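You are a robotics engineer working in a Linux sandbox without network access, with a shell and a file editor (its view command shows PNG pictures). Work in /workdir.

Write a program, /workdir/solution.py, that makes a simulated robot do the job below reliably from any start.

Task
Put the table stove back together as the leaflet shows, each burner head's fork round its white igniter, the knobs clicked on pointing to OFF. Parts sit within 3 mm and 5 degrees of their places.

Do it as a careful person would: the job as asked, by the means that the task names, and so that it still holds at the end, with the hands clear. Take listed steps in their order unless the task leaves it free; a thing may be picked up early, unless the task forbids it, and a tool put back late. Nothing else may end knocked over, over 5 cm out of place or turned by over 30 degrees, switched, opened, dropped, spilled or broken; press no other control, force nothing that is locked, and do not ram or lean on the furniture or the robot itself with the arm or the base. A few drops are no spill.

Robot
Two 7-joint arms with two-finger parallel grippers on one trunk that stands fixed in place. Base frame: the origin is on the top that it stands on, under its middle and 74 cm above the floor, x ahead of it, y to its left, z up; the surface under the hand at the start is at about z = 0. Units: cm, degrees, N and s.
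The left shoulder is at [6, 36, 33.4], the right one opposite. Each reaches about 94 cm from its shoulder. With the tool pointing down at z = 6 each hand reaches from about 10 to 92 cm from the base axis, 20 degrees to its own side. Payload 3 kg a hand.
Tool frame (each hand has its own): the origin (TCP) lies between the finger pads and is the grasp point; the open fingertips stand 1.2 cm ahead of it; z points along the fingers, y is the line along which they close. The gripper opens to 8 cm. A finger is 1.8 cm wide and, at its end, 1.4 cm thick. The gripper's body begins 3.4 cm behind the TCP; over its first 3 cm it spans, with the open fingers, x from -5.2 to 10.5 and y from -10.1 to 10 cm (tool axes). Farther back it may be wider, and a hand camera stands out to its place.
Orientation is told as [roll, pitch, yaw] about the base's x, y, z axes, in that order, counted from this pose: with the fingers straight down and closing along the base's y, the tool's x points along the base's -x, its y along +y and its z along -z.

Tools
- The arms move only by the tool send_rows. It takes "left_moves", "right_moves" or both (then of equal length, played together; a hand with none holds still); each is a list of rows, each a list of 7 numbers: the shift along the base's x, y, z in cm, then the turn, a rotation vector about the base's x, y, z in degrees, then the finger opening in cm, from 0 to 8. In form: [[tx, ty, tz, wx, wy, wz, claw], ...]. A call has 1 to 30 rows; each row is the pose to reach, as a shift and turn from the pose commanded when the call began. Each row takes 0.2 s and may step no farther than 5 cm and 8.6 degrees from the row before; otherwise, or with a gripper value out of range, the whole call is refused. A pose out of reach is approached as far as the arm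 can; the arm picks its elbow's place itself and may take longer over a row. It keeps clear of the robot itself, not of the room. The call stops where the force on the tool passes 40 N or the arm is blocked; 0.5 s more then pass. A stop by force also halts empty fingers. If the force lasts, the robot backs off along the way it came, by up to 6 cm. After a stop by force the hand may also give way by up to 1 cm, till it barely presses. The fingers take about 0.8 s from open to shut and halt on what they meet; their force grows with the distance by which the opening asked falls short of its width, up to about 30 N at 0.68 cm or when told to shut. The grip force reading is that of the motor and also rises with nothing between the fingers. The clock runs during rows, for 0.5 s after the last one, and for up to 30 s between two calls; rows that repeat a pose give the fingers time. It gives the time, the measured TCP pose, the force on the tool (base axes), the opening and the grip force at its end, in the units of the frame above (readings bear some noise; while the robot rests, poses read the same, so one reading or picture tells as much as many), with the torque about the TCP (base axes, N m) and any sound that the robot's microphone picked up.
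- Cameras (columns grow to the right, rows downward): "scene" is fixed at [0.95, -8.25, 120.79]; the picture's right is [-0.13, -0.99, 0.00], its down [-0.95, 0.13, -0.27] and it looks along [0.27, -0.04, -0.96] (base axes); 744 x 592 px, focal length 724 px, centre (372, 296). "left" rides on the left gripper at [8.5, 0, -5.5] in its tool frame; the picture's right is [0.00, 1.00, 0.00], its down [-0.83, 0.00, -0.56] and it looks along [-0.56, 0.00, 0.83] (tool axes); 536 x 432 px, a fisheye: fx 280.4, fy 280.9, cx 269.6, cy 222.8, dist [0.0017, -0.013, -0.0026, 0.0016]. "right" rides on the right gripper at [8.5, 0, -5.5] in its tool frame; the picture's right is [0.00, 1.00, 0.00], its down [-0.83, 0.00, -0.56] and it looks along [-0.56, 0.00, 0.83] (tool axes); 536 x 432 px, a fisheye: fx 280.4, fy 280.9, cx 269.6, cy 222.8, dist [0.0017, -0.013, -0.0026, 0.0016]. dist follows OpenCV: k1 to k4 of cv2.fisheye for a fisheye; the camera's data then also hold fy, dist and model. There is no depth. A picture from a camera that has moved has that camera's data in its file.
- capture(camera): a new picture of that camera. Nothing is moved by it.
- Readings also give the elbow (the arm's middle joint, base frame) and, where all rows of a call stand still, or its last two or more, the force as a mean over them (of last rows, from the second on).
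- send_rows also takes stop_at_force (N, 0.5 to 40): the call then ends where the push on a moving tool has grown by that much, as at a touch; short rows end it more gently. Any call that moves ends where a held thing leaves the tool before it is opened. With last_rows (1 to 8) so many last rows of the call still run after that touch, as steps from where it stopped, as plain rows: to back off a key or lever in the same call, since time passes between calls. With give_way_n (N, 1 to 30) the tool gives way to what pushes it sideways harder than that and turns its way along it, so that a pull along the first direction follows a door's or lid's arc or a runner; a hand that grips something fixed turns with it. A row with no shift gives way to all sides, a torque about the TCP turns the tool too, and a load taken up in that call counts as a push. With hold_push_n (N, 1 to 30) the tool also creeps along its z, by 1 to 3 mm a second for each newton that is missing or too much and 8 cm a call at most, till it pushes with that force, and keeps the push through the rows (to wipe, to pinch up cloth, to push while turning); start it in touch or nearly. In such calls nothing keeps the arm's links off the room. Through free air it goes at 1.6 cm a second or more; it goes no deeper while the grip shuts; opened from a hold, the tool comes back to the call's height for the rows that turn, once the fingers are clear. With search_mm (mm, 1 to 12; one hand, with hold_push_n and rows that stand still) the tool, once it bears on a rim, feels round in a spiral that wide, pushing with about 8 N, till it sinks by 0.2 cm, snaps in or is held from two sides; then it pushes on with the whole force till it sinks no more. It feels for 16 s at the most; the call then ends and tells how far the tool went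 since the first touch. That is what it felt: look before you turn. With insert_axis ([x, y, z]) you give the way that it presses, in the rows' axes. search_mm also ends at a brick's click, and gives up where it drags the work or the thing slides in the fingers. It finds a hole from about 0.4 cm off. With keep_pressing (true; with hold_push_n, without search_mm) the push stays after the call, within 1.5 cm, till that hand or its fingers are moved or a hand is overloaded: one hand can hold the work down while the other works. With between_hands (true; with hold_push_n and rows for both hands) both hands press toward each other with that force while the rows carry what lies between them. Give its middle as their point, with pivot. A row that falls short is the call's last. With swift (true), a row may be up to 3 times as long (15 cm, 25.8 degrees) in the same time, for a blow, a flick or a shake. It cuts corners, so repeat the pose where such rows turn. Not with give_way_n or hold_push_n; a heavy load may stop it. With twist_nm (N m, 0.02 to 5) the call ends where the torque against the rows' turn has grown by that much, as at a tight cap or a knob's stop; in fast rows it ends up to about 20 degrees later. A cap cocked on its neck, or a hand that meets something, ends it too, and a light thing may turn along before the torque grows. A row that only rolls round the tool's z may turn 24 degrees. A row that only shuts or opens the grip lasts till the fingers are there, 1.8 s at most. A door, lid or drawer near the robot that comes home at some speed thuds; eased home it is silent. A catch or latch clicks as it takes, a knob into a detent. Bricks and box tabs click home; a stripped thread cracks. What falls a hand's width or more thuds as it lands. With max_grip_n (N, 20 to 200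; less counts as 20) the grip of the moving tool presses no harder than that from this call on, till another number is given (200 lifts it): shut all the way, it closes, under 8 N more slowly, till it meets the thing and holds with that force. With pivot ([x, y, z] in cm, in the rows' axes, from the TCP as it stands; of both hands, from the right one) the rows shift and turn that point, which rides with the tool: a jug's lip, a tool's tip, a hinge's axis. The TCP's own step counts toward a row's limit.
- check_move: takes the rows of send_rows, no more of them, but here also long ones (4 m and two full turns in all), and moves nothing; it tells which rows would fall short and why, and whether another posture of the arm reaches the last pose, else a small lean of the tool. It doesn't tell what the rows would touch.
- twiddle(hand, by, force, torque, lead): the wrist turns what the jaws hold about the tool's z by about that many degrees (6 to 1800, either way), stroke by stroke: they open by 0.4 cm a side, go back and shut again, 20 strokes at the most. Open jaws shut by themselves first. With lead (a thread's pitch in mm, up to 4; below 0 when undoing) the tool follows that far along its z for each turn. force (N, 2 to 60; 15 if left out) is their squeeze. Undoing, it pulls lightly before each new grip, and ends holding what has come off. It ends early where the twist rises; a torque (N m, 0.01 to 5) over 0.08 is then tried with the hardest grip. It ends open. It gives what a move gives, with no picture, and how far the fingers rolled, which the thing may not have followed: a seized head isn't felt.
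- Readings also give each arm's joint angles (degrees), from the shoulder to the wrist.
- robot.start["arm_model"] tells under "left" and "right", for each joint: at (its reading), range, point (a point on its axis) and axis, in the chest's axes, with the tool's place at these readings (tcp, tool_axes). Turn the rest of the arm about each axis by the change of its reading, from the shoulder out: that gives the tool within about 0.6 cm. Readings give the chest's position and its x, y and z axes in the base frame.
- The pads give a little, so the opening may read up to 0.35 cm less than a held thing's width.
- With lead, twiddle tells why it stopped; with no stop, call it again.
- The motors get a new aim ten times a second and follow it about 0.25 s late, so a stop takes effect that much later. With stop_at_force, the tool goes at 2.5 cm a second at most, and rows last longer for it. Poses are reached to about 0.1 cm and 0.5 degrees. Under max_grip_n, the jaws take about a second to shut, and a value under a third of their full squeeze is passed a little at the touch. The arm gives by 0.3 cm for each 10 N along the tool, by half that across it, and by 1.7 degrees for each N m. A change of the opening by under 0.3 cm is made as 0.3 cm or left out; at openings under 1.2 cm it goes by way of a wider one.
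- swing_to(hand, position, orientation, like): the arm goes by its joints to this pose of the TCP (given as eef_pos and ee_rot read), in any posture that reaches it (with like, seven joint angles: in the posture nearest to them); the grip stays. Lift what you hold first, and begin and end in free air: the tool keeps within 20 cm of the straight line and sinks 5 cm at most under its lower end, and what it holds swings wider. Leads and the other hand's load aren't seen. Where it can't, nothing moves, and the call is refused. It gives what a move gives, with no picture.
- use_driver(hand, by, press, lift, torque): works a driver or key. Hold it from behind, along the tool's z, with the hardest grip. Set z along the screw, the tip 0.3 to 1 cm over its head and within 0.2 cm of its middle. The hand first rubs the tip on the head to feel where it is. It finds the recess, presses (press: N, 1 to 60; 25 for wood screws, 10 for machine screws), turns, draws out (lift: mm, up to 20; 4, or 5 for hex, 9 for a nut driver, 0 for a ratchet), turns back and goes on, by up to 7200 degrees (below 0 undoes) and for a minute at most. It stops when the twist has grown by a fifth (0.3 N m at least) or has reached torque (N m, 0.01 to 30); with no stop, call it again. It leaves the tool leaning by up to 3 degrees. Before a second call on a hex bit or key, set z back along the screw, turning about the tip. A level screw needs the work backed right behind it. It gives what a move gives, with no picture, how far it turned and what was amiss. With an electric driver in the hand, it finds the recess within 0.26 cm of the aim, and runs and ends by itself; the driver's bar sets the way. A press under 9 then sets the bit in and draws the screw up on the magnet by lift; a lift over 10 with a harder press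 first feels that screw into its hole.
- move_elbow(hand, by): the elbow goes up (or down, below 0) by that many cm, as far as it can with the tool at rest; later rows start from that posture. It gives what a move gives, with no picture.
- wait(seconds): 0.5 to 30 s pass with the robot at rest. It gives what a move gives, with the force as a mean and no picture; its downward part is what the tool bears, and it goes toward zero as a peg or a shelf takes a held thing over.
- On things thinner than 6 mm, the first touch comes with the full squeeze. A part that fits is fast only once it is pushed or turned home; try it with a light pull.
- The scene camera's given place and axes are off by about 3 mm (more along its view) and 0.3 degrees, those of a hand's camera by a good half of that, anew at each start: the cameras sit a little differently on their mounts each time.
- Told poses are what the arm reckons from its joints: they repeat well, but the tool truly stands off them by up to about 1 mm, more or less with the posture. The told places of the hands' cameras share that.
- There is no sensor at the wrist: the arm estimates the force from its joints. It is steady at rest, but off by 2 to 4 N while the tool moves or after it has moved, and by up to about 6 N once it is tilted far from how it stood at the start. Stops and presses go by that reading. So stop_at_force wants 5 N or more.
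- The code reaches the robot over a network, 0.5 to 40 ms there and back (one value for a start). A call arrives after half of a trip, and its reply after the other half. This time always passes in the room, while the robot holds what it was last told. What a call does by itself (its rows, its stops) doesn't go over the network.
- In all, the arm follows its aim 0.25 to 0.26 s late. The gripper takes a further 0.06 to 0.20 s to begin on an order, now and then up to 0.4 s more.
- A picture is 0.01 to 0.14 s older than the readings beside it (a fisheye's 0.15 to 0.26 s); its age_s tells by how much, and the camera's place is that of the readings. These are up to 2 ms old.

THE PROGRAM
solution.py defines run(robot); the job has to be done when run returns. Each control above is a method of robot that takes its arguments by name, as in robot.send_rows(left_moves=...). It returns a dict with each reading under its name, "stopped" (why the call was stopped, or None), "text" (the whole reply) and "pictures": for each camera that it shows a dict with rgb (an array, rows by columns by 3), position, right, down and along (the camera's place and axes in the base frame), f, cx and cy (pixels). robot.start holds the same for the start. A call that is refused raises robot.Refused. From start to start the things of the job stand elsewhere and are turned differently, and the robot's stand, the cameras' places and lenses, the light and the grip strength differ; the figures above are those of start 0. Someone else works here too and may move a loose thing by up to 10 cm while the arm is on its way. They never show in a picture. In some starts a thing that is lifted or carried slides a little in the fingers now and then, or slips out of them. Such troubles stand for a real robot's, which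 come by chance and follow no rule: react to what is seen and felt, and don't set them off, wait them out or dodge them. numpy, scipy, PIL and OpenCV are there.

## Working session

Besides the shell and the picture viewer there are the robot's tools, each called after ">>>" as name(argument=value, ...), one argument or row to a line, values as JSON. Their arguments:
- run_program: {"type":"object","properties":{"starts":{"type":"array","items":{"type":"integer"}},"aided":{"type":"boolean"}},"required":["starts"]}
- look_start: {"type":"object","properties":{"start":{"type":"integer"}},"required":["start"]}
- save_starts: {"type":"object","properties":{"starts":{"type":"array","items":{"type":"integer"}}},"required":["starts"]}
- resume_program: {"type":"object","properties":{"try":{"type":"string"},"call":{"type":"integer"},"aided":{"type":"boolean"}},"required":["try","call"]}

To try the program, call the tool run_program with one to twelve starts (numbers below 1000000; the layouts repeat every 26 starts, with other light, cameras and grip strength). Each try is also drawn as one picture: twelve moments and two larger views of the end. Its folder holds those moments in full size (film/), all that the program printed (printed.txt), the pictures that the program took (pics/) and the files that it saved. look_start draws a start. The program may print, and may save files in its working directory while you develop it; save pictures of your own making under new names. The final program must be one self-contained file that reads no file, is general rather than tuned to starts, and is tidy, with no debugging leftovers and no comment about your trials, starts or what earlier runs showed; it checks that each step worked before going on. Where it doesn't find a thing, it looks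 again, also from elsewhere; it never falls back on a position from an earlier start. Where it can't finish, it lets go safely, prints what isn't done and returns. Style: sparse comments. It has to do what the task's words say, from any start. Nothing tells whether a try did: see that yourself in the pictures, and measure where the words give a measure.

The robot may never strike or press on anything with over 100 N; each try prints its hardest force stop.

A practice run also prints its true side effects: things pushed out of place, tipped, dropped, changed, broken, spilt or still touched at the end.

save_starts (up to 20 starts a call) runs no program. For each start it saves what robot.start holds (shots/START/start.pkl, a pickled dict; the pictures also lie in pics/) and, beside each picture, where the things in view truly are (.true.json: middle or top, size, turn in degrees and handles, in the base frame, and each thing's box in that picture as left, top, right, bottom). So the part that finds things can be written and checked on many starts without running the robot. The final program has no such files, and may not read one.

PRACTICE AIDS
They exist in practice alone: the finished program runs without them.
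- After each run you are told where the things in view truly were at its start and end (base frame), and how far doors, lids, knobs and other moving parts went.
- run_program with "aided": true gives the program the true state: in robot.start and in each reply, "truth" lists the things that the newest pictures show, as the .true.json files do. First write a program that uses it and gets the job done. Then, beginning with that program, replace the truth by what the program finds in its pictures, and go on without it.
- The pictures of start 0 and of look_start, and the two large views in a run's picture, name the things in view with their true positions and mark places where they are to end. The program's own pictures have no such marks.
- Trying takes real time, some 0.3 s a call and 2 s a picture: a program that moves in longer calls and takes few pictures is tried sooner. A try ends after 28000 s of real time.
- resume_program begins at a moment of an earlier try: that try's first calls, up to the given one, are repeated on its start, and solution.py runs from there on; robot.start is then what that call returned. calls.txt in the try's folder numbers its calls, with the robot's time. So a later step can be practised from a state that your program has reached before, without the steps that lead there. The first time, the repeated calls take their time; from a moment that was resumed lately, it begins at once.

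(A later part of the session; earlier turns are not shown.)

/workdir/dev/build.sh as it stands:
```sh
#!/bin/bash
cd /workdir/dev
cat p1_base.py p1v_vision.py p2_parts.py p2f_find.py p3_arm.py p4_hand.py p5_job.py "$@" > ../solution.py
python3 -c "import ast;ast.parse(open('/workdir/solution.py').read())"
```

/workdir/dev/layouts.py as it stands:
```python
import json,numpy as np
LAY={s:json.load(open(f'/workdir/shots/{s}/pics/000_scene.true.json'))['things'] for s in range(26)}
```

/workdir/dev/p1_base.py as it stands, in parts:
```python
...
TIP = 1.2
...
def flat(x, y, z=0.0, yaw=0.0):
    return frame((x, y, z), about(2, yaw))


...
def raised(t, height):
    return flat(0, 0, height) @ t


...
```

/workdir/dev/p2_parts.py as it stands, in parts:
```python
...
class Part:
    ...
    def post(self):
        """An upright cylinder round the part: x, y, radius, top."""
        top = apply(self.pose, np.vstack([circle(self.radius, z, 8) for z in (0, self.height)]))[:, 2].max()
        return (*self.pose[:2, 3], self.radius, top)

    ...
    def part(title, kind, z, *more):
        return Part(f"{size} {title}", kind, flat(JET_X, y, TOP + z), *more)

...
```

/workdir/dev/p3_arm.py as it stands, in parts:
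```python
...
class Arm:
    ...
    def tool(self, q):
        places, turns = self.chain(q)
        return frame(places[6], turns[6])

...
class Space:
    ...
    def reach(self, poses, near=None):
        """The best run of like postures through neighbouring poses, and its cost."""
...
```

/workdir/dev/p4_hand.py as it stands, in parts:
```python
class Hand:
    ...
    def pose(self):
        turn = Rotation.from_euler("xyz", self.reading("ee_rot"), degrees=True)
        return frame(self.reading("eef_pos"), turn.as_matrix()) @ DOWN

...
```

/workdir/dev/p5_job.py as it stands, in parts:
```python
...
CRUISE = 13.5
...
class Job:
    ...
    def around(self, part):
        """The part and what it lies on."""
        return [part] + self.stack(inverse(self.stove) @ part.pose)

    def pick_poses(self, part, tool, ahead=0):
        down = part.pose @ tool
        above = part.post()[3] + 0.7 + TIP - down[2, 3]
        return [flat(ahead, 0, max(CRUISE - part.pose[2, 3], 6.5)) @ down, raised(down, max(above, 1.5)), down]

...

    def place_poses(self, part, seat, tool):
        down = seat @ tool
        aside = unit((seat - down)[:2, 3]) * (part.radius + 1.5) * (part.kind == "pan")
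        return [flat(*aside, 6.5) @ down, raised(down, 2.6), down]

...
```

```bash
cd /workdir/dev && cat p1v_vision.py p2f_find.py
```

```text
# ---------------------------------------------------------------- shapes and their edges in pictures

def density(sight):
    """Edge points to the centimetre."""
    return np.clip(80 / norm(sight), 2.8, 8)


class Ring:
    """An upright tube. Without wall thickness it is just a bore."""

    def __init__(self, inner, outer, bottom, top, bevel=0.0, x=0.0, y=0.0):
        self.inner, self.outer, self.bottom, self.top, self.bevel = inner, outer, bottom, top, bevel
        self.middle = np.array([x, y, 0.0])

    def edges(self, eye):
        """Rows of point, the two faces' normals, bevel."""
        rows, dense = [], density(eye - self.middle - self.top * UP)
        for radius, out in ((self.inner, -1), (self.outer, 1)):
            if radius <= (self.inner if out > 0 else 0):
                continue
            radial = circle(1, 0, 10 + int(6.3 * radius * dense))
            for z, up in ((self.top, 1), (self.bottom, -1)):
                rows.append(np.column_stack([self.middle + radius * radial + z * UP, out * radial, 0 * radial + up * UP,
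                                             np.full(len(radial), self.bevel * (out > 0 and up > 0))]))
        away = (eye - self.middle) * (1, 1, 0)
        if self.inner < self.outer < norm(away):
            for side in (1, -1):
                turn = side * np.degrees(np.arccos(self.outer / norm(away)))
                at, front, back = (about(2, turn + side * a) @ unit(away) for a in (0, -45, 45))
                for z in np.linspace(self.bottom, self.top - self.bevel, 3 + int((self.top - self.bottom) * dense))[1:-1]:
                    rows.append([*(self.middle + self.outer * at + z * UP), *front, *back, 0])
        return np.vstack(rows)

    def hides(self, points, rays, margin):
        if self.inner >= self.outer:
            return np.zeros(len(points), bool)
        p, d = (points - self.middle)[:, :2], rays[:, :2]
        ends = (np.array([[self.bottom - margin], [self.top + margin]]) - points[:, 2]) / (rays[:, 2] + 1e-9)
        a, b = np.maximum(ends.min(0), 0), np.minimum(ends.max(0), 1)
        near, first, last = (norm(p + t[:, None] * d) for t in (np.clip(-dot(p, d) / (dot(d, d) + 1e-9), a, b), a, b))
        return (a < b) & (near < self.outer + margin) & (np.maximum(first, last) > self.inner - margin)


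class Box:
    def __init__(self, xs, ys, zs, bevel=0.0, yaw=0.0):
        self.bounds, self.bevel, self.turn = np.sort([xs, ys, zs]).T, bevel, about(2, yaw)

    def edges(self, eye):
        rows, dense = [], density(eye - self.turn @ self.bounds.mean(0))
        for i, a, b in product(range(3), (0, 1), (0, 1)):
            j, k = (i + 1) % 3, (i + 2) % 3
            low, high = self.bounds[:, i] + (self.bevel, -self.bevel)
            along = np.linspace(low, high, 2 + min(int((high - low) * dense), 70))[1:-1]
            row = np.zeros((len(along), 10))
            row[:, i], row[:, j], row[:, k] = along, self.bounds[a, j], self.bounds[b, k]
            row[:, 3 + j], row[:, 6 + k] = 2 * a - 1, 2 * b - 1
            row[:, 9] = self.bevel * (row[:, 5] + row[:, 8] >= 0)
            rows.append(row)
        rows = np.vstack(rows)
        return np.column_stack([(rows[:, :9].reshape(-1, 3, 3) @ self.turn.T).reshape(-1, 9), rows[:, 9]])

    def hides(self, points, rays, margin):
        ends = (self.bounds + [[-margin], [margin]] - (points @ self.turn)[:, None]) / (rays @ self.turn + 1e-9)[:, None]
        return np.maximum(ends.min(1).max(1), 0) < np.minimum(ends.max(1).min(1), 1)


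def outline(shape, eye, only=None):
    """Points of a shape's edges as they show from the eye, their directions and how much they count."""
    rows = np.vstack([solid.edges(eye) for solid in only or shape])
    corner, one, two, bevel = rows[:, :3], rows[:, 3:6], rows[:, 6:9], rows[:, 9:]
    along, ray = np.cross(one, two), unit(eye - corner)
    facing = (dot(one, ray) > 0.02).astype(int) + (dot(two, ray) > 0.02)
    grazing = unit(np.cross(along, ray))
    normal = np.where(facing[:, None] == 1, grazing * np.sign(dot(grazing, one + two))[:, None], unit(one + two))
    points = corner + bevel * (normal - one - two)
    weight = np.choose(facing, (0.0, 1.0, 0.4)) * (abs(dot(along, ray)) < 0.97)
    lifted = corner + 0.02 * normal
    for solid in shape:
        weight[solid.hides(lifted, eye - lifted, -0.015)] = 0
    return points, along, weight


def gripper_shape(gap):
    half = gap / 2
    return [Box((-2.6, 2.6), (-10.3, 10.3), (-12, -3.3))] + [
        Box((-0.92, 0.92), (side * (half + a), side * (half + b)), zs)
        for side in (1, -1) for a, b, zs in ((-0.05, 1.45, (-0.9, 1.22)), (0.9, 2.6, (-1.7, 0.2)), (1.5, 3.4, (-3.4, -1.3)))]


def edge_tensor(image):
    gx, gy = (cv2.Sobel(image, -1, *d, scale=1 / 8) for d in ((1, 0), (0, 1)))
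    return np.dstack([dot(gx, gx), dot(gx, gy), dot(gy, gy)])


def edge_field(tensor, blur, faint):
    """The edge at each pixel as a vector: twice its normal's angle, and its certainty."""
    xx, xy, yy = np.moveaxis(cv2.GaussianBlur(tensor, (0, 0), blur), -1, 0)
    return np.dstack([xx - yy, 2 * xy]) / (xx + yy + faint ** 2)[..., None]


def doubled(normal):
    return np.stack([normal[..., 0] ** 2 - normal[..., 1] ** 2, 2 * normal[..., 0] * normal[..., 1]], -1)


def camera_pose(picture):
    axes = np.column_stack([picture[k] for k in ("right", "down", "along")])
    return frame(picture["position"], Rotation.from_matrix(axes).as_matrix())


class View:
    """A picture from a hand's camera."""

    def __init__(self, picture, hand):
        self.hand, self.tool = hand, hand.pose
        self.centre, self.focal = np.array([picture["cx"], picture["cy"]]), np.array([picture["f"], picture["fy"]])
        self.bend = np.append(picture["dist"][::-1], 1)
        self.screens = [(gripper_shape(hand.gap), self.tool)]
        self.image = cv2.GaussianBlur(np.asarray(picture["rgb"], np.float32) / 255, (0, 0), 0.7)
        self.tensor = edge_tensor(self.image)
        self.grain = np.sqrt(np.median(self.tensor[60:280, 100:-100, ::2].sum(-1)))
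        self.faint = 1.5 * self.grain + 0.002
        self.fields = {}

    @property
    def camera(self):
        return self.tool @ self.hand.mount

    def pixels(self, seen):
        """Where points, given in the camera's frame, lie in the picture."""
        r = norm(seen[..., :2]) + 1e-9
        angle = np.arctan2(r, seen[..., 2])
        return self.centre + self.focal * seen[..., :2] * (angle * np.polyval(self.bend, angle ** 2) / r)[..., None]

    def project(self, points):
        return self.pixels(apply(inverse(self.camera), points))

    def inside(self, pixels):
        size = np.array(self.image.shape[1::-1])
        return ((pixels > 4) & (pixels < size - 5)).all(-1) & (norm(pixels - self.centre) < 0.52 * size[0])

    def scale(self, point):
        """Pixels to the centimetre at a point."""
        return self.focal[0] / norm(point - self.camera[:3, 3])

    def sees(self, points, screens=()):
        seen = self.inside(self.project(points))
        for shape, pose in self.screens + list(screens):
            local, eye = apply(inverse(pose), points), apply(inverse(pose), self.camera[:3, 3])
            for solid in shape:
                seen &= ~solid.hides(local, eye - local, 0.08)
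        return seen

    def field(self, blur):
        if blur not in self.fields:
            self.fields[blur] = edge_field(self.tensor, blur, self.faint)
        return self.fields[blur]


def sample(image, pixels):
    where = pixels.reshape(-1, pixels.shape[-2], 2).astype(np.float32)
    return cv2.remap(image, where, None, cv2.INTER_LINEAR).reshape(pixels.shape[:-1] + image.shape[2:])


class Trace:
    """The edges of a shape that a view should show, with the shape near the given pose."""

    def __init__(self, view, shape, pose, screens=(), most=900, only=None):
        points, along, weight = outline(shape, apply(inverse(pose), view.camera[:3, 3]), only)
        whole = weight.sum()
        keep = np.flatnonzero((weight > 0) & view.sees(apply(pose, points), screens))
        self.share = weight[keep].sum() / (whole + 1e-9)
        keep = keep[np.linspace(0, len(keep) - 1, min(most, len(keep))).astype(int)]
        self.view, self.points, self.along, self.weight = view, points[keep], along[keep], weight[keep]

    def lines(self, relative):
        """Pixels and normals of the edges, for poses of the shape in the camera's frame."""
        turn, place = np.swapaxes(relative[..., :3, :3], -1, -2), relative[..., None, :3, 3]
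        pixels = self.view.pixels(self.points @ turn + place)
        ahead = unit(self.view.pixels((self.points + 0.01 * self.along) @ turn + place) - pixels)
        return pixels, ahead[..., ::-1] * (1, -1)

    def scores(self, poses, blur=0.8):
        """How well the picture's edges agree with each pose, from 0 to 1."""
        if len(self.points) < 8:
            return np.zeros(poses.shape[:-2])
        pixels, normal = self.lines(inverse(self.view.camera) @ poses)
        return dot(sample(self.view.field(blur), pixels), doubled(normal)) @ self.weight / self.weight.sum()

    def snap(self, relative, reach):
        """Tie each point to the likeliest edge within reach pixels."""
        pixels, self.normal = self.lines(relative)
        self.found, self.trust = pixels, np.zeros(len(pixels))
        if len(pixels):
            steps = np.arange(-reach - 1, reach + 1.1, 0.5)
            line = pixels[:, None] + steps[:, None] * self.normal[:, None]
            side = (self.normal[:, ::-1] * (1.2, -1.2))[:, None]
            colour = sum(sample(self.view.image, line + k * side) for k in (-1, 0, 1)) / 3
            slope = norm(colour[:, 2:] - colour[:, :-2])
            before, at, after, steps = slope[:, :-2], slope[:, 1:-1], slope[:, 2:], steps[2:-2]
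            trust = ((at >= before) & (at > after)) * at ** 2 / (at ** 2 + self.view.faint ** 2)
            best = np.arange(len(at)), (trust * at ** 0.3 * np.exp(-(steps / reach) ** 2)).argmax(1)
            fine = 0.25 * (before - after)[best] / np.minimum((before - 2 * at + after)[best], -1e-9)
            self.found = pixels + (steps[best[1]] + fine.clip(-0.25, 0.25))[:, None] * self.normal
            self.trust = trust[best] * self.weight

    def misses(self, relative):
        return dot(self.view.pixels(apply(relative, self.points)) - self.found, self.normal)


def adjust(traces, relatives, spread, start, reaches, snap=True):
    """Fit the numbers v, from which relatives(v) makes each trace's pose in its camera's frame, to the edges."""
    spread, v = np.asarray(spread, float), np.array(start, float)
    free = np.flatnonzero(spread)

    def misses(v):
        return np.concatenate([trace.misses(relative) for trace, relative in zip(traces, relatives(v))])

    for reach in reaches:
        for trace, relative in zip(traces, relatives(v)):
            if snap:
                trace.snap(relative, reach)
        trust, miss = np.concatenate([trace.trust for trace in traces]), misses(v)
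        slope = np.column_stack([(misses(v + 1e-3 * np.eye(len(v))[i]) - miss) / 1e-3 for i in free])
        step, prior = np.zeros(len(free)), spread[free] ** -2
        for _ in range(6):
            weighted = slope.T * trust / (1 + ((miss + slope @ step) / (0.3 * reach)) ** 2) * 0.3
            step = -np.linalg.solve(weighted @ slope + np.diag(prior), weighted @ miss + prior * v[free])
        v[free] += step
    return v


def refine(views, shape, pose, spread, screens=(), start=np.zeros(6), reaches=(3, 2, 1.5, 1.5), tail=np.eye(4)):
    """Fit a shape that lies at pose @ tail; spread tells how far the pose may be off. Gives its place and score."""
    traces = [Trace(view, shape, pose @ nudge(start) @ tail, screens) for view in views]
    v = adjust(traces, lambda v: [inverse(view.camera) @ pose @ nudge(v) @ tail for view in views],
               spread, start, reaches)
    pose = pose @ nudge(v) @ tail
    counts = [trace.weight.sum() + 1e-9 for trace in traces]
    return pose, np.average([trace.scores(pose) for trace in traces], weights=counts)


def grid(*axes):
    """All combinations of steps; each axis is (how far either way, step)."""
    steps = [np.arange(-int(far / step), int(far / step) + 1) * step for far, step in axes]
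    return np.stack(np.meshgrid(*steps, indexing="ij"), -1).reshape(-1, len(axes))


def nudges(v):
    poses = np.tile(np.eye(4), (len(v), 1, 1))
    poses[:, :3, 3], poses[:, :3, :3] = v[:, :3], Rotation.from_rotvec(v[:, 3:], degrees=True).as_matrix()
    return poses


def search(view, shape, pose, far, screens=()):
    """The shift of a shape, within far, at which its edges show best."""
    trace = Trace(view, shape, pose, screens, 150)
    v = np.pad(grid(*[(far, 1.2 / view.scale(pose[:3, 3]))] * 2), ((0, 0), (0, 4)))
    return v[(trace.scores(pose @ nudges(v)) - 0.05 * (norm(v) / far) ** 2).argmax()]


def hunt(views, shape, pose, spread, screens=(), tail=np.eye(4)):
    """Like refine, but from the best of many guesses."""
    chance, spread, fits = np.random.default_rng(0), np.array(spread, float), []
    guesses = chance.normal(size=(2500, 6)) * spread * chance.uniform(0, 2, (2500, 1))
    traces = [Trace(view, shape, pose @ tail, screens, 100) for view in views]
    fine = max(view.scale((pose @ tail)[:3, 3]) for view in views) / 20

    def ranked(v, traces, blur):
        scores = sum(trace.scores(pose @ nudges(v) @ tail, blur) for trace in traces) / len(traces)
        return v[np.argsort(0.02 * norm(v / (spread + 1e-9)) - scores)]

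    guesses, starts = ranked(guesses, traces, 3 if fine > 0.8 else 2), [np.zeros(6)]
    while len(guesses) and len(starts) < 6:
        starts.append(guesses[0])
        guesses = guesses[norm((guesses - guesses[0]) / (spread + 1e-9)) > 1]
    for v in starts:
        if v.any():
            traces = [Trace(view, shape, pose @ nudge(v) @ tail, screens, 100) for view in views]
            for blur, part in ((2, 0.3), (2, 0.15), (1.3, 0.08)):
                v = ranked(v + chance.normal(size=(250, 6)) * spread * part * chance.random((250, 1)), traces, blur)[0]
        found, score = refine(views, shape, pose, spread, screens, v, tail=tail)
        fits.append((score - 0.02 * norm(v / (spread + 1e-9)), found, score))
    return max(fits, key=lambda fit: fit[0])[1:]


# ---------------------------------------------------------------- finding things

def sweep(views, shape, pose, steps, blur, tail=np.eye(4), screens=()):
    """The best of the poses that steps along x, y and about z lead to, and its score."""
    poses = pose @ nudges(np.insert(steps, [2, 2, 2], 0, axis=1))
    scores, weights = 0, 1e-9
    for view in views:
        trace = Trace(view, shape, pose @ tail, screens, 120)
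        scores = scores + trace.share * np.concatenate(
            [trace.scores(poses[i:i + 4000] @ tail, blur) for i in range(0, len(poses), 4000)])
        weights += trace.share
    return poses[scores.argmax()], scores.max() / weights


def find_stove(views, near, far, screens=()):
    pose, _ = sweep(views, BODY, near, grid((far[0], 1), (far[1], 1), (far[2], 4)), 3.5)
    pose, _ = sweep(views, BODY + JETS, pose, grid((1.6, 0.2), (1.6, 0.2), (4, 1)), 1.3, screens=screens)
    return refine(views, BODY + JETS, pose, (1, 1, 0, 0, 0, 2), screens)


def find_leaflet(views, stove):
    """The middle of the leaflet's lower edge, x towards the back; unseen, it may be right behind the stove."""
    near = flat(*apply(stove, (STOVE_X + 6, 0, 0)))
    pose, score = sweep(views, SHEET, near, grid((5.5, 0.5), (9, 0.5), (8, 2)), 2, SHEET_LEAN, [(BODY, stove)])
    return pose if score > 0.3 else stove @ flat(STOVE_X + 2, 0)


def find_wall(views, within):
    """Where the table ends at the right, beyond y = within."""
    line = [Box((12, 66), (-1, 0), (-1, 0))]
    ys = np.arange(within, within - 45, -0.25)
    poses = nudges(np.outer(ys, np.eye(6)[1]))
    scores = np.mean([Trace(view, line, poses[60]).scores(poses, 1.3) for view in views], 0)
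    return ys[np.argmax(scores > 0.8 * scores.max())] if scores.max() > 0.2 else within - 3


def round_spots(view, parts, z, screens):
    """Places where circles of the parts' sizes show, for parts that stand at height z."""
    step, eye = 0.15, view.camera[:3, 3]
    span = np.arange(-0.9 * (eye[2] - z) - 8, 0.9 * (eye[2] - z) + 8, step)
    points = np.stack(np.broadcast_arrays(eye[0] + span, eye[1] + span[:, None], z + 1.1), -1)
    pixels = view.project(points)
    faint = 1.5 * view.faint * step * view.focal[0] / (eye[2] - z)
    field = edge_field(edge_tensor(sample(view.image, pixels)), 1, faint) * view.inside(pixels)[..., None]
    spots = []
    for part in parts:
        radius = max(ring.outer for ring in part.body) / step - 0.6
        offsets = np.stack(np.meshgrid(*[np.arange(-int(radius) - 3, int(radius) + 4)] * 2), -1)
        band = np.exp(-(norm(offsets) - radius) ** 2)
        kernel = doubled(unit(offsets)) * (band / band.sum())[..., None]
        score = sum(cv2.filter2D(field[..., i], -1, kernel[..., i]) for i in (0, 1))
        peaks = (score > 0.3) & (score == cv2.dilate(score, np.ones((11, 11))))
        seen = view.sees(points[peaks], screens)
        spots += [(s, part, flat(x, y, z)) for s, (x, y, _) in zip(score[peaks][seen], points[peaks][seen])]
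    return spots


def colour(view, pose, points):
    return np.median(sample(view.image, view.project(apply(pose, points))), 0)


def turn_to_fit(view, part, pose, screens, far=180):
    """The pose turned about its own z, by far degrees at most, so that the part's key shows best."""
    far = min(far, part.period / 2)
    yaws, scores = np.arange(-far, far, 1.5), []
    for group in np.array_split(yaws, len(yaws) // 31 + 1):
        trace = Trace(view, part.shape, pose @ flat(0, 0, 0, group.mean()), screens, 150, part.key)
        scores.append(trace.scores(pose @ nudges(np.outer(group, np.eye(6)[5]))) * trace.share ** 0.25)
    return pose @ flat(0, 0, 0, yaws[(np.concatenate(scores) - 0.02 * abs(yaws) / far).argmax()])


def settle(view, part, pose, spread, screens=(), tail=np.eye(4)):
    """Fit a part that may be shifted and tilted any way from pose @ tail. Gives its pose and score."""
    pose, score = hunt([view], part.shape, pose, spread, screens, tail)
    if part.period == 360:
        pose = turn_to_fit(view, part, pose, screens, 15)
        pose, score = refine([view], part.shape, pose, (0.05, 0.05, 0.05, 1, 1, 2), screens, reaches=(2, 1.5))
    return pose, score


def match(view, part, pose, far, screens):
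    """Fit a part that stands within far of a pose, however it is turned. Gives its pose and score."""
    pose = pose @ nudge(search(view, part.body, pose, far, screens))
    if part.key:
        pose = turn_to_fit(view, part, pose, screens)
    spread = (0.3, 0.3, 0, 0, 0, 5 * bool(part.key))
    pose, score = refine([view], part.shape, pose, spread, screens, reaches=(2, 1.5))
    if part.kind == "knob":
        stripe = np.linspace((0.5, 0, 2.82), (1.3, 0, 2.82), 5)
        if colour(view, pose, stripe)[0] < colour(view, pose, stripe * (-1, 1, 1))[0]:
            pose, score = refine([view], part.shape, pose @ flat(0, 0, 0, 180), spread, screens, reaches=(2, 1.5))
    return pose, score


def colour_suits(view, part, pose):
    """From 0.5 to 1: only the crowns are of brass."""
    _, green, blue = colour(view, pose, circle(part.body[0].outer - 0.45, part.body[0].top, 24))
    brass = np.clip(((green - blue) / (green + 0.03) - 0.2) / 0.2, 0, 1)
    return 1 - 0.5 * abs(brass - (part.kind == "crown"))


def find_parts(views, parts, screens):
    """Pose and score of each part that the views show on the table."""
    groups = []
    for _, part, pose in sorted((s for v in views for s in round_spots(v, parts, 0, screens)), key=lambda s: -s[0]):
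        group = next((g for g in groups if apart(next(iter(g.values())), pose) < 2), None)
        if group is None:
            groups.append({part: pose})
        else:
            group.setdefault(part, pose)
    groups = groups[:len(parts) + 14]
    scores = np.zeros((len(parts), len(groups)))
    for (i, part), (j, group) in product(enumerate(parts), enumerate(groups)):
        if part in group:
            pose = group[part]
            worth = np.array([v.scale(pose[:3, 3]) * Trace(v, part.body, pose, screens).share ** 2 for v in views])
            best = [k for k in np.argsort(-worth)[:2] if worth[k] > 2]
            fits = [match(views[k], part, pose, 0.6 + 0.15 * part.radius, screens) for k in best]
            if fits:
                marks = [score * colour_suits(views[k], part, pose) for k, (pose, score) in zip(best, fits)]
                group[part], scores[i, j] = fits[0][0], np.average(marks, weights=worth[best] ** 2)
    pairs = zip(*linear_sum_assignment(np.maximum(scores, 0.42), maximize=True))
    return {parts[i]: (groups[j][parts[i]], scores[i, j]) for i, j in pairs if scores[i, j] > 0.42}


def align_camera(hand, views, stove):
    """Fit how a hand's camera sits on its mount, from views of the stove. Gives the stove's pose and score."""
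    def relatives(v):
        return [inverse(view.camera @ nudge(v)) @ stove @ nudge(v[6:]) @ nudge(v[12 + 6 * i:])
                for i, view in enumerate(views)]

    traces, scores = [], []
    for view in views:
        pose, score = refine([view], STOVE, stove, (0.5, 0.5, 0.3, 0.4, 0.4, 1), start=search(view, STOVE, stove, 1.5),
                             reaches=(6, 4, 3, 2, 1.5))
        traces.append(Trace(view, STOVE, pose))
        traces[-1].snap(inverse(view.camera) @ pose, 2)
        scores.append(score)
    spread = [0.3] * 3 + [0.15] * 3 + [0.5, 0.5, 0.02, 0.03, 0.03, 1] + [0.03, 0.03, 0.01, 0.04, 0.04, 0.04] * len(views)
    v = adjust(traces, relatives, spread, np.zeros(len(spread)), (30,), snap=False)
    v = adjust(traces, relatives, spread, v, (2, 1.5, 1.5))
    if min(scores) > 0.5:
        hand.mount = hand.mount @ nudge(v)
    return stove @ flat(*v[6:8], 0, v[11]), min(scores)
```

```bash
cat /tmp/tp.py; echo ------; cat /tmp/tq.py; echo -----; cat /workdir/dev/vis.py /workdir/dev/logs.py; ls /workdir/runs
```

```text
# planning feasibility over all layouts
import sys,pickle,time,types; sys.path.insert(0,'/workdir/dev')
for f in ('p1_base','p1v_vision','p2_parts','p2f_find','p3_arm','p4_hand','p5_job'): exec(compile(open(f'/workdir/dev/{f}.py').read(),f'/workdir/dev/{f}.py','exec'))
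from layouts import LAY
np.set_printoptions(precision=1,suppress=True,linewidth=200)
def truth_pose(t):
    p = flat(t['centre'][0], t['centre'][1], t['foot_top_z'][0], t['yaw'] + 90)
    return p @ flat(-0.65*('head' in t['name'])-0.75*('table stove' in t['name'])-9.65*('leaflet' in t['name']), 0)
def mkjob(n):
    r=types.SimpleNamespace(start=pickle.load(open(f'/workdir/shots/{n}/start.pkl','rb'))); j=Job(r); j.reply=dict(j.reply)
    for h in j.hands: j.reply[h.name+'_joint angles']=PARKED*h.arm.sign
    T=list(LAY[n]); get=lambda nm:next((t for t in T if t['name']==nm),None)
    j.stove=truth_pose(get('table stove')); lf=get('leaflet'); j.leaflet=truth_pose(lf) if lf else j.stove@flat(16,0)
    for p in j.parts:
        t=get(p.name)
        if t: T.remove(t); p.pose=truth_pose(t)
    j.wall=min(j.leaflet[1,3]-58,min(p.pose[1,3]-p.radius-3 for p in j.parts if p.pose is not None))
    return j
if __name__=='__main__':
  for n in map(int,sys.argv[1:]):
    j=mkjob(n); out=[]; t0=time.time()
    for p in j.parts:
        if p.pose is not None:
            try:
                h,g,l=j.plan(p,[]); pc=j.pick_run(h,p,g,l)[1]; c=j.place_run(h,p,g,g.tool(l))[2]
                if l or pc>6 or c>6 or g.drawback>2.5: out.append(f'{p.name[0]}{p.kind}{p.pose[:2,3].round()} {h.name[0]} l{l} d{g.drawback:.0f} {pc:.0f}/{c:.0f}')
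            except Trouble as e: out.append(f'{p.name} {p.pose[:2,3]} NO WAY')
        p.pose,p.fitted=j.stove@p.seat,True
    print(n,'%.0fs'%(time.time()-t0),'; '.join(out),flush=True)
------
exec(open('/tmp/tp.py').read().split("if __name__")[0])
j=mkjob(15); p=j.parts[3]; h=j.hands[0]; print(j.leaflet[:2,3],j.wall)
for o in j.parts[:3]: o.pose,o.fitted=j.stove@o.seat,True
for lean in (12,22,33):
  for a in (15,30,45,60,75):
    g=Grip(a,(0,0,1.35),2.26); sp=j.space(h,[p],g.opening); out=[]
    for pose in j.pick_poses(p,g.tool(lean)):
        q=h.arm.postures(pose,2)
        if not len(q): out.append("none"); continue
        cl=sp.clearances(q); k=cl.min(1).argmax(); aw=h.arm.awkwardness(q)
        out.append(f'{(cl.min(1)>0).sum()}/{len(q)} {cl[k]} aw {aw[k]-aw.min():.0f}')
    print(lean,a,out)
-----
import sys,types,time; sys.path.insert(0,'/workdir/dev')
for f in ('p1_base','p1v_vision','p2_parts','p2f_find'): exec(compile(open(f'/workdir/dev/{f}.py').read(),f'/workdir/dev/{f}.py','exec'))
from logs import load
from mont import mont
import cam,pickle
np.set_printoptions(precision=2,suppress=True,linewidth=200)
MOUNTS=pickle.load(open('/workdir/dev/bundle.pkl','rb'))[1]
_a=np.radians(34.21); NOM=frame((8.5,0,-5.5),np.array([[0,1,0],[-np.cos(_a),0,-np.sin(_a)],[-np.sin(_a),0,np.cos(_a)]]).T)
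PARTS={p.name:p for p in stove_parts()}
def truth_pose(t):
    p = flat(t['centre'][0], t['centre'][1], t['foot_top_z'][0], t['yaw'] + 90)
    if 'head' in t['name']: p = p @ flat(-0.65, 0)
    if 'table stove' in t['name']: p = p @ flat(-0.75, 0)
    if 'leaflet' in t['name']: p = p @ flat(-9.65, 0)
    return p
def mkview(e,run=None):
    m=e.get('mount',NOM) if (run,e['cam']) not in MOUNTS else NOM@nudge(MOUNTS[run,e['cam']])
    return View(e['pic'],types.SimpleNamespace(pose=e['tool'],gap=e['gap'],mount=m))
def draw(view,shape,pose,screens=(),size=300):
    t=Trace(view,shape,pose,screens); rel=inverse(view.camera)@pose; px,n=t.lines(rel)
    if not len(px): return np.zeros((size,size,3),np.uint8)
    lo,hi=px.min(0)-8,px.max(0)+8; c=(lo+hi)/2; k=size/(hi-lo).max()
    M=np.array([[-k,0,size/2+k*c[0]],[0,-k,size/2+k*c[1]]])
    im=(cv2.warpAffine(view.image,M,(size,size),flags=cv2.INTER_CUBIC).clip(0,1)**.6*255).astype(np.uint8)
    for p,w in zip(px,t.weight):
        q=M@np.append(p,1); cv2.circle(im,(int(q[0]*16),int(q[1]*16)),12,(0,255,0) if w>.5 else (255,0,255),-1,cv2.LINE_AA,4)
    return im
def tnear(e,name,p=None):
    c=[t for t in e['truth'] if t['name']==name]
    p=e['tool'][:3,3] if p is None else p
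    return min(c,key=lambda t:norm(np.array(t['centre'])-p)) if c else None
def things(L):
    seen={}
    for e in L:
        for t in e['truth']: seen[(t['name'],round(t['centre'][0]),round(t['centre'][1]))]=t
    return list(seen.values())
RUNS=['009_start2']+['010_start%d'%s for s in (4,6,8,9,10,11)]
import pickle,cv2,numpy as np,glob
def load(run):
    d=glob.glob(f'/workdir/runs/*{run}*')
    assert len(d)==1,d
    L=pickle.load(open(d[0]+'/log.pkl','rb'))
    for e in L:
        if 'png' in e.get('pic',{}): e['pic']['rgb']=cv2.imdecode(e['pic'].pop('png'),1)
    return L
003_start1
004_start1
005_start1
006_start3
007_start3
008_start0
008_start1
009_start2
010_start10
010_start11
010_start4
010_start6
010_start8
010_start9
011_start2
011_start4
012_start15
```

```bash
cd /workdir/dev && python3 /tmp/tq.py; ls /workdir/runs/012_start15
```

```text
[57.8  2. ] -57.291735415783734
12 15 ['none', '0/96 [ 2.5 28.2 -2.3 24.3  6.3] aw 6', '0/110 [ 2.3 24.3 -2.3 22.8  4.8] aw 2']
12 30 ['0/3 [ 2.2 24.  -5.3 28.3 18.3] aw 0', '0/86 [ 1.9 20.1 -0.5 24.7  6.3] aw 0', '0/107 [ 1.9 20.1 -0.5 24.6  4.8] aw 0']
12 45 ['0/27 [-0.1 20.4 -2.2 27.8 18.3] aw 0', '48/97 [ 2.1 20.   1.5 24.1  6.3] aw 0', '53/112 [ 2.1 29.2  1.5 24.   4.8] aw 7']
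12 60 ['0/42 [-0.9 20.2 -0.7 28.1 18.3] aw 1', '26/99 [ 0.9 20.2  1.2 24.5  6.3] aw 0', '50/112 [ 1.6 20.2  1.4 24.4  4.8] aw 1']
12 75 ['0/56 [-0.5 20.1 -0.1 29.3 18.3] aw 1', '0/88 [-0.5 28.2 -0.1 25.8  6.3] aw 5', '10/93 [ 0.3 20.2  0.6 25.7  4.8] aw 1']
22 15 ['none', '0/96 [ 2.8 23.6 -1.6 21.   4.6] aw 2', '0/104 [ 2.6 22.9 -1.6 20.2  3.1] aw 1']
22 30 ['none', '67/145 [ 1.8 20.3  0.4 19.2  4.6] aw 1', '91/179 [ 1.8 22.6  0.4 17.2  3.1] aw 3']
22 45 ['20/44 [ 1.9 24.6  1.9 26.3 16.6] aw 0', '70/142 [ 1.3 22.   2.5 19.5  4.6] aw 1', '77/142 [ 1.3 16.6  2.5 17.2  3.1] aw 2']
22 60 ['34/74 [ 2.4 23.4  2.6 26.7 16.6] aw 6', '0/108 [-0.3 25.6  2.6 22.9  4.6] aw 6', '40/106 [ 0.8 25.8  2.6 21.8  3.1] aw 6']
22 75 ['18/36 [ 2.7 21.   2.6 28.  16.6] aw 6', '0/62 [-0.8 20.  -1.4 25.1  4.6] aw 1', '0/62 [ 2.5 24.5 -0.8 25.1  3.1] aw 1']
33 15 ['none', '0/77 [ 3.1 20.6 -0.9 18.4  2.5] aw 1', '0/102 [-0.6 26.9 -0.9 24.5  1. ] aw 0']
33 30 ['none', '70/112 [ 1.8 27.5  1.3 19.8  2.5] aw 8', '74/120 [ 1.7 23.4  1.1 23.5  1. ] aw 4']
33 45 ['0/44 [-1.6 23.7  3.6 25.1 14.5] aw 1', '126/158 [ 0.7 20.1  3.6 12.4  2.5] aw 2', '136/170 [ 0.6  9.2  3.6 11.3  1. ] aw 7']
33 60 ['0/56 [-1.6 19.8  4.  24.8 14.5] aw 3', '80/116 [ 0.2 21.8  2.2 23.3  2.5] aw 1', '104/128 [ 0.1  4.6  4.  11.7  1. ] aw 2']
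33 75 ['none', '0/48 [-1.3 25.1  2.1 24.8  2.5] aw 3', '11/68 [ 0.3 25.6  2.5 24.7  1. ] aw 4']
pics
```

```bash
cd /workdir/dev && python3 - <<'E'
s=open('p5_job.py').read()
old=s[s.index("    def pick_poses"):s.index("    def place_poses")]
new='''    def pick_poses(self, part, tool, ahead=0, height=CRUISE):
        down = part.pose @ tool
        above = part.post()[3] + 0.7 + TIP - down[2, 3]
        return [flat(ahead, 0, max(height - part.pose[2, 3], 6.5)) @ down, raised(down, max(above, 1.5)), down]

    def pick_run(self, hand, part, grip, lean):
        """The postures that bring the fingers down to a part, and their cost."""
        space = self.space(hand, self.around(part), grip.opening)
        for i, hover in enumerate(HOVERS if part.pose[0, 3] < 28 else HOVERS[:1]):
            run, cost = space.reach(self.pick_poses(part, grip.tool(lean), *hover), hand.q)
            if run is not None:
                break
        return run, cost + 2 * i

'''
s=s.replace(old,new).replace("LEANS = ","HOVERS = [(0, CRUISE), (7, CRUISE), (0, 0)]\nLEANS = ",1)
open('p5_job.py','w').write(s)
E
python3 /tmp/tp.py 15 3 5 13 & python3 /tmp/tp.py 19 21 7 18; wait
```

```text
15 42s shead[ 21. -51.] r l22 d2 10/1; scrown[ 8. 21.] r l12 d0 5/0; lcap[34. 54.] l l0 d0 7/0; scap[ 46. -41.] r l-12 d0 2/0
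19 45s lhead[25. 38.] r l12 d0 3/0; shead[ 13. -49.] r l-36 d0 7/3; lcap[44. 42.] l l-12 d0 2/0; scap[ 39. -49.] r l0 d0 7/0
3 37s shead[ 17. -44.] r l12 d2 10/1; scap[ 38. -58.] r l0 d0 7/0
21 42s span[ 38. -51.] r l0 d0 6/1; shead[ 46. -69.] r l12 d2 3/1; gknob[ 33. -40.] r l-6 d2 9/1; gknob[ 18. -41.] l l-24 d2 7/1
5 47s lhead[17. 50.] l l-12 d0 9/1; shead[ 22. -48.] l l-46 d3 5/0; lcap[36. 46.] l l12 d0 5/0; scap[ 47. -50.] r l12 d0 6/0
7 46s lhead[43. 51.] l l-12 d0 2/0; shead[ 31. -46.] r l-12 d0 8/0; cring[10.  1.] r l-46 d0 3/0
13 45s lhead[27. 41.] r l12 d0 3/0; shead[ 20. -46.] r l12 d0 9/0; gknob[15.  1.] l l-12 d0 6/1
18 68s lhead[43. 49.] l l-12 d0 3/0; shead[ 41. -50.] r l12 d3 7/2; lcap[19. 47.] l l12 d0 9/0; gknob[9. 1.] l l-36 d30 3/inf
```

```bash
cd /workdir/dev && ./build.sh dbg.py
```

```text
(no output)
```

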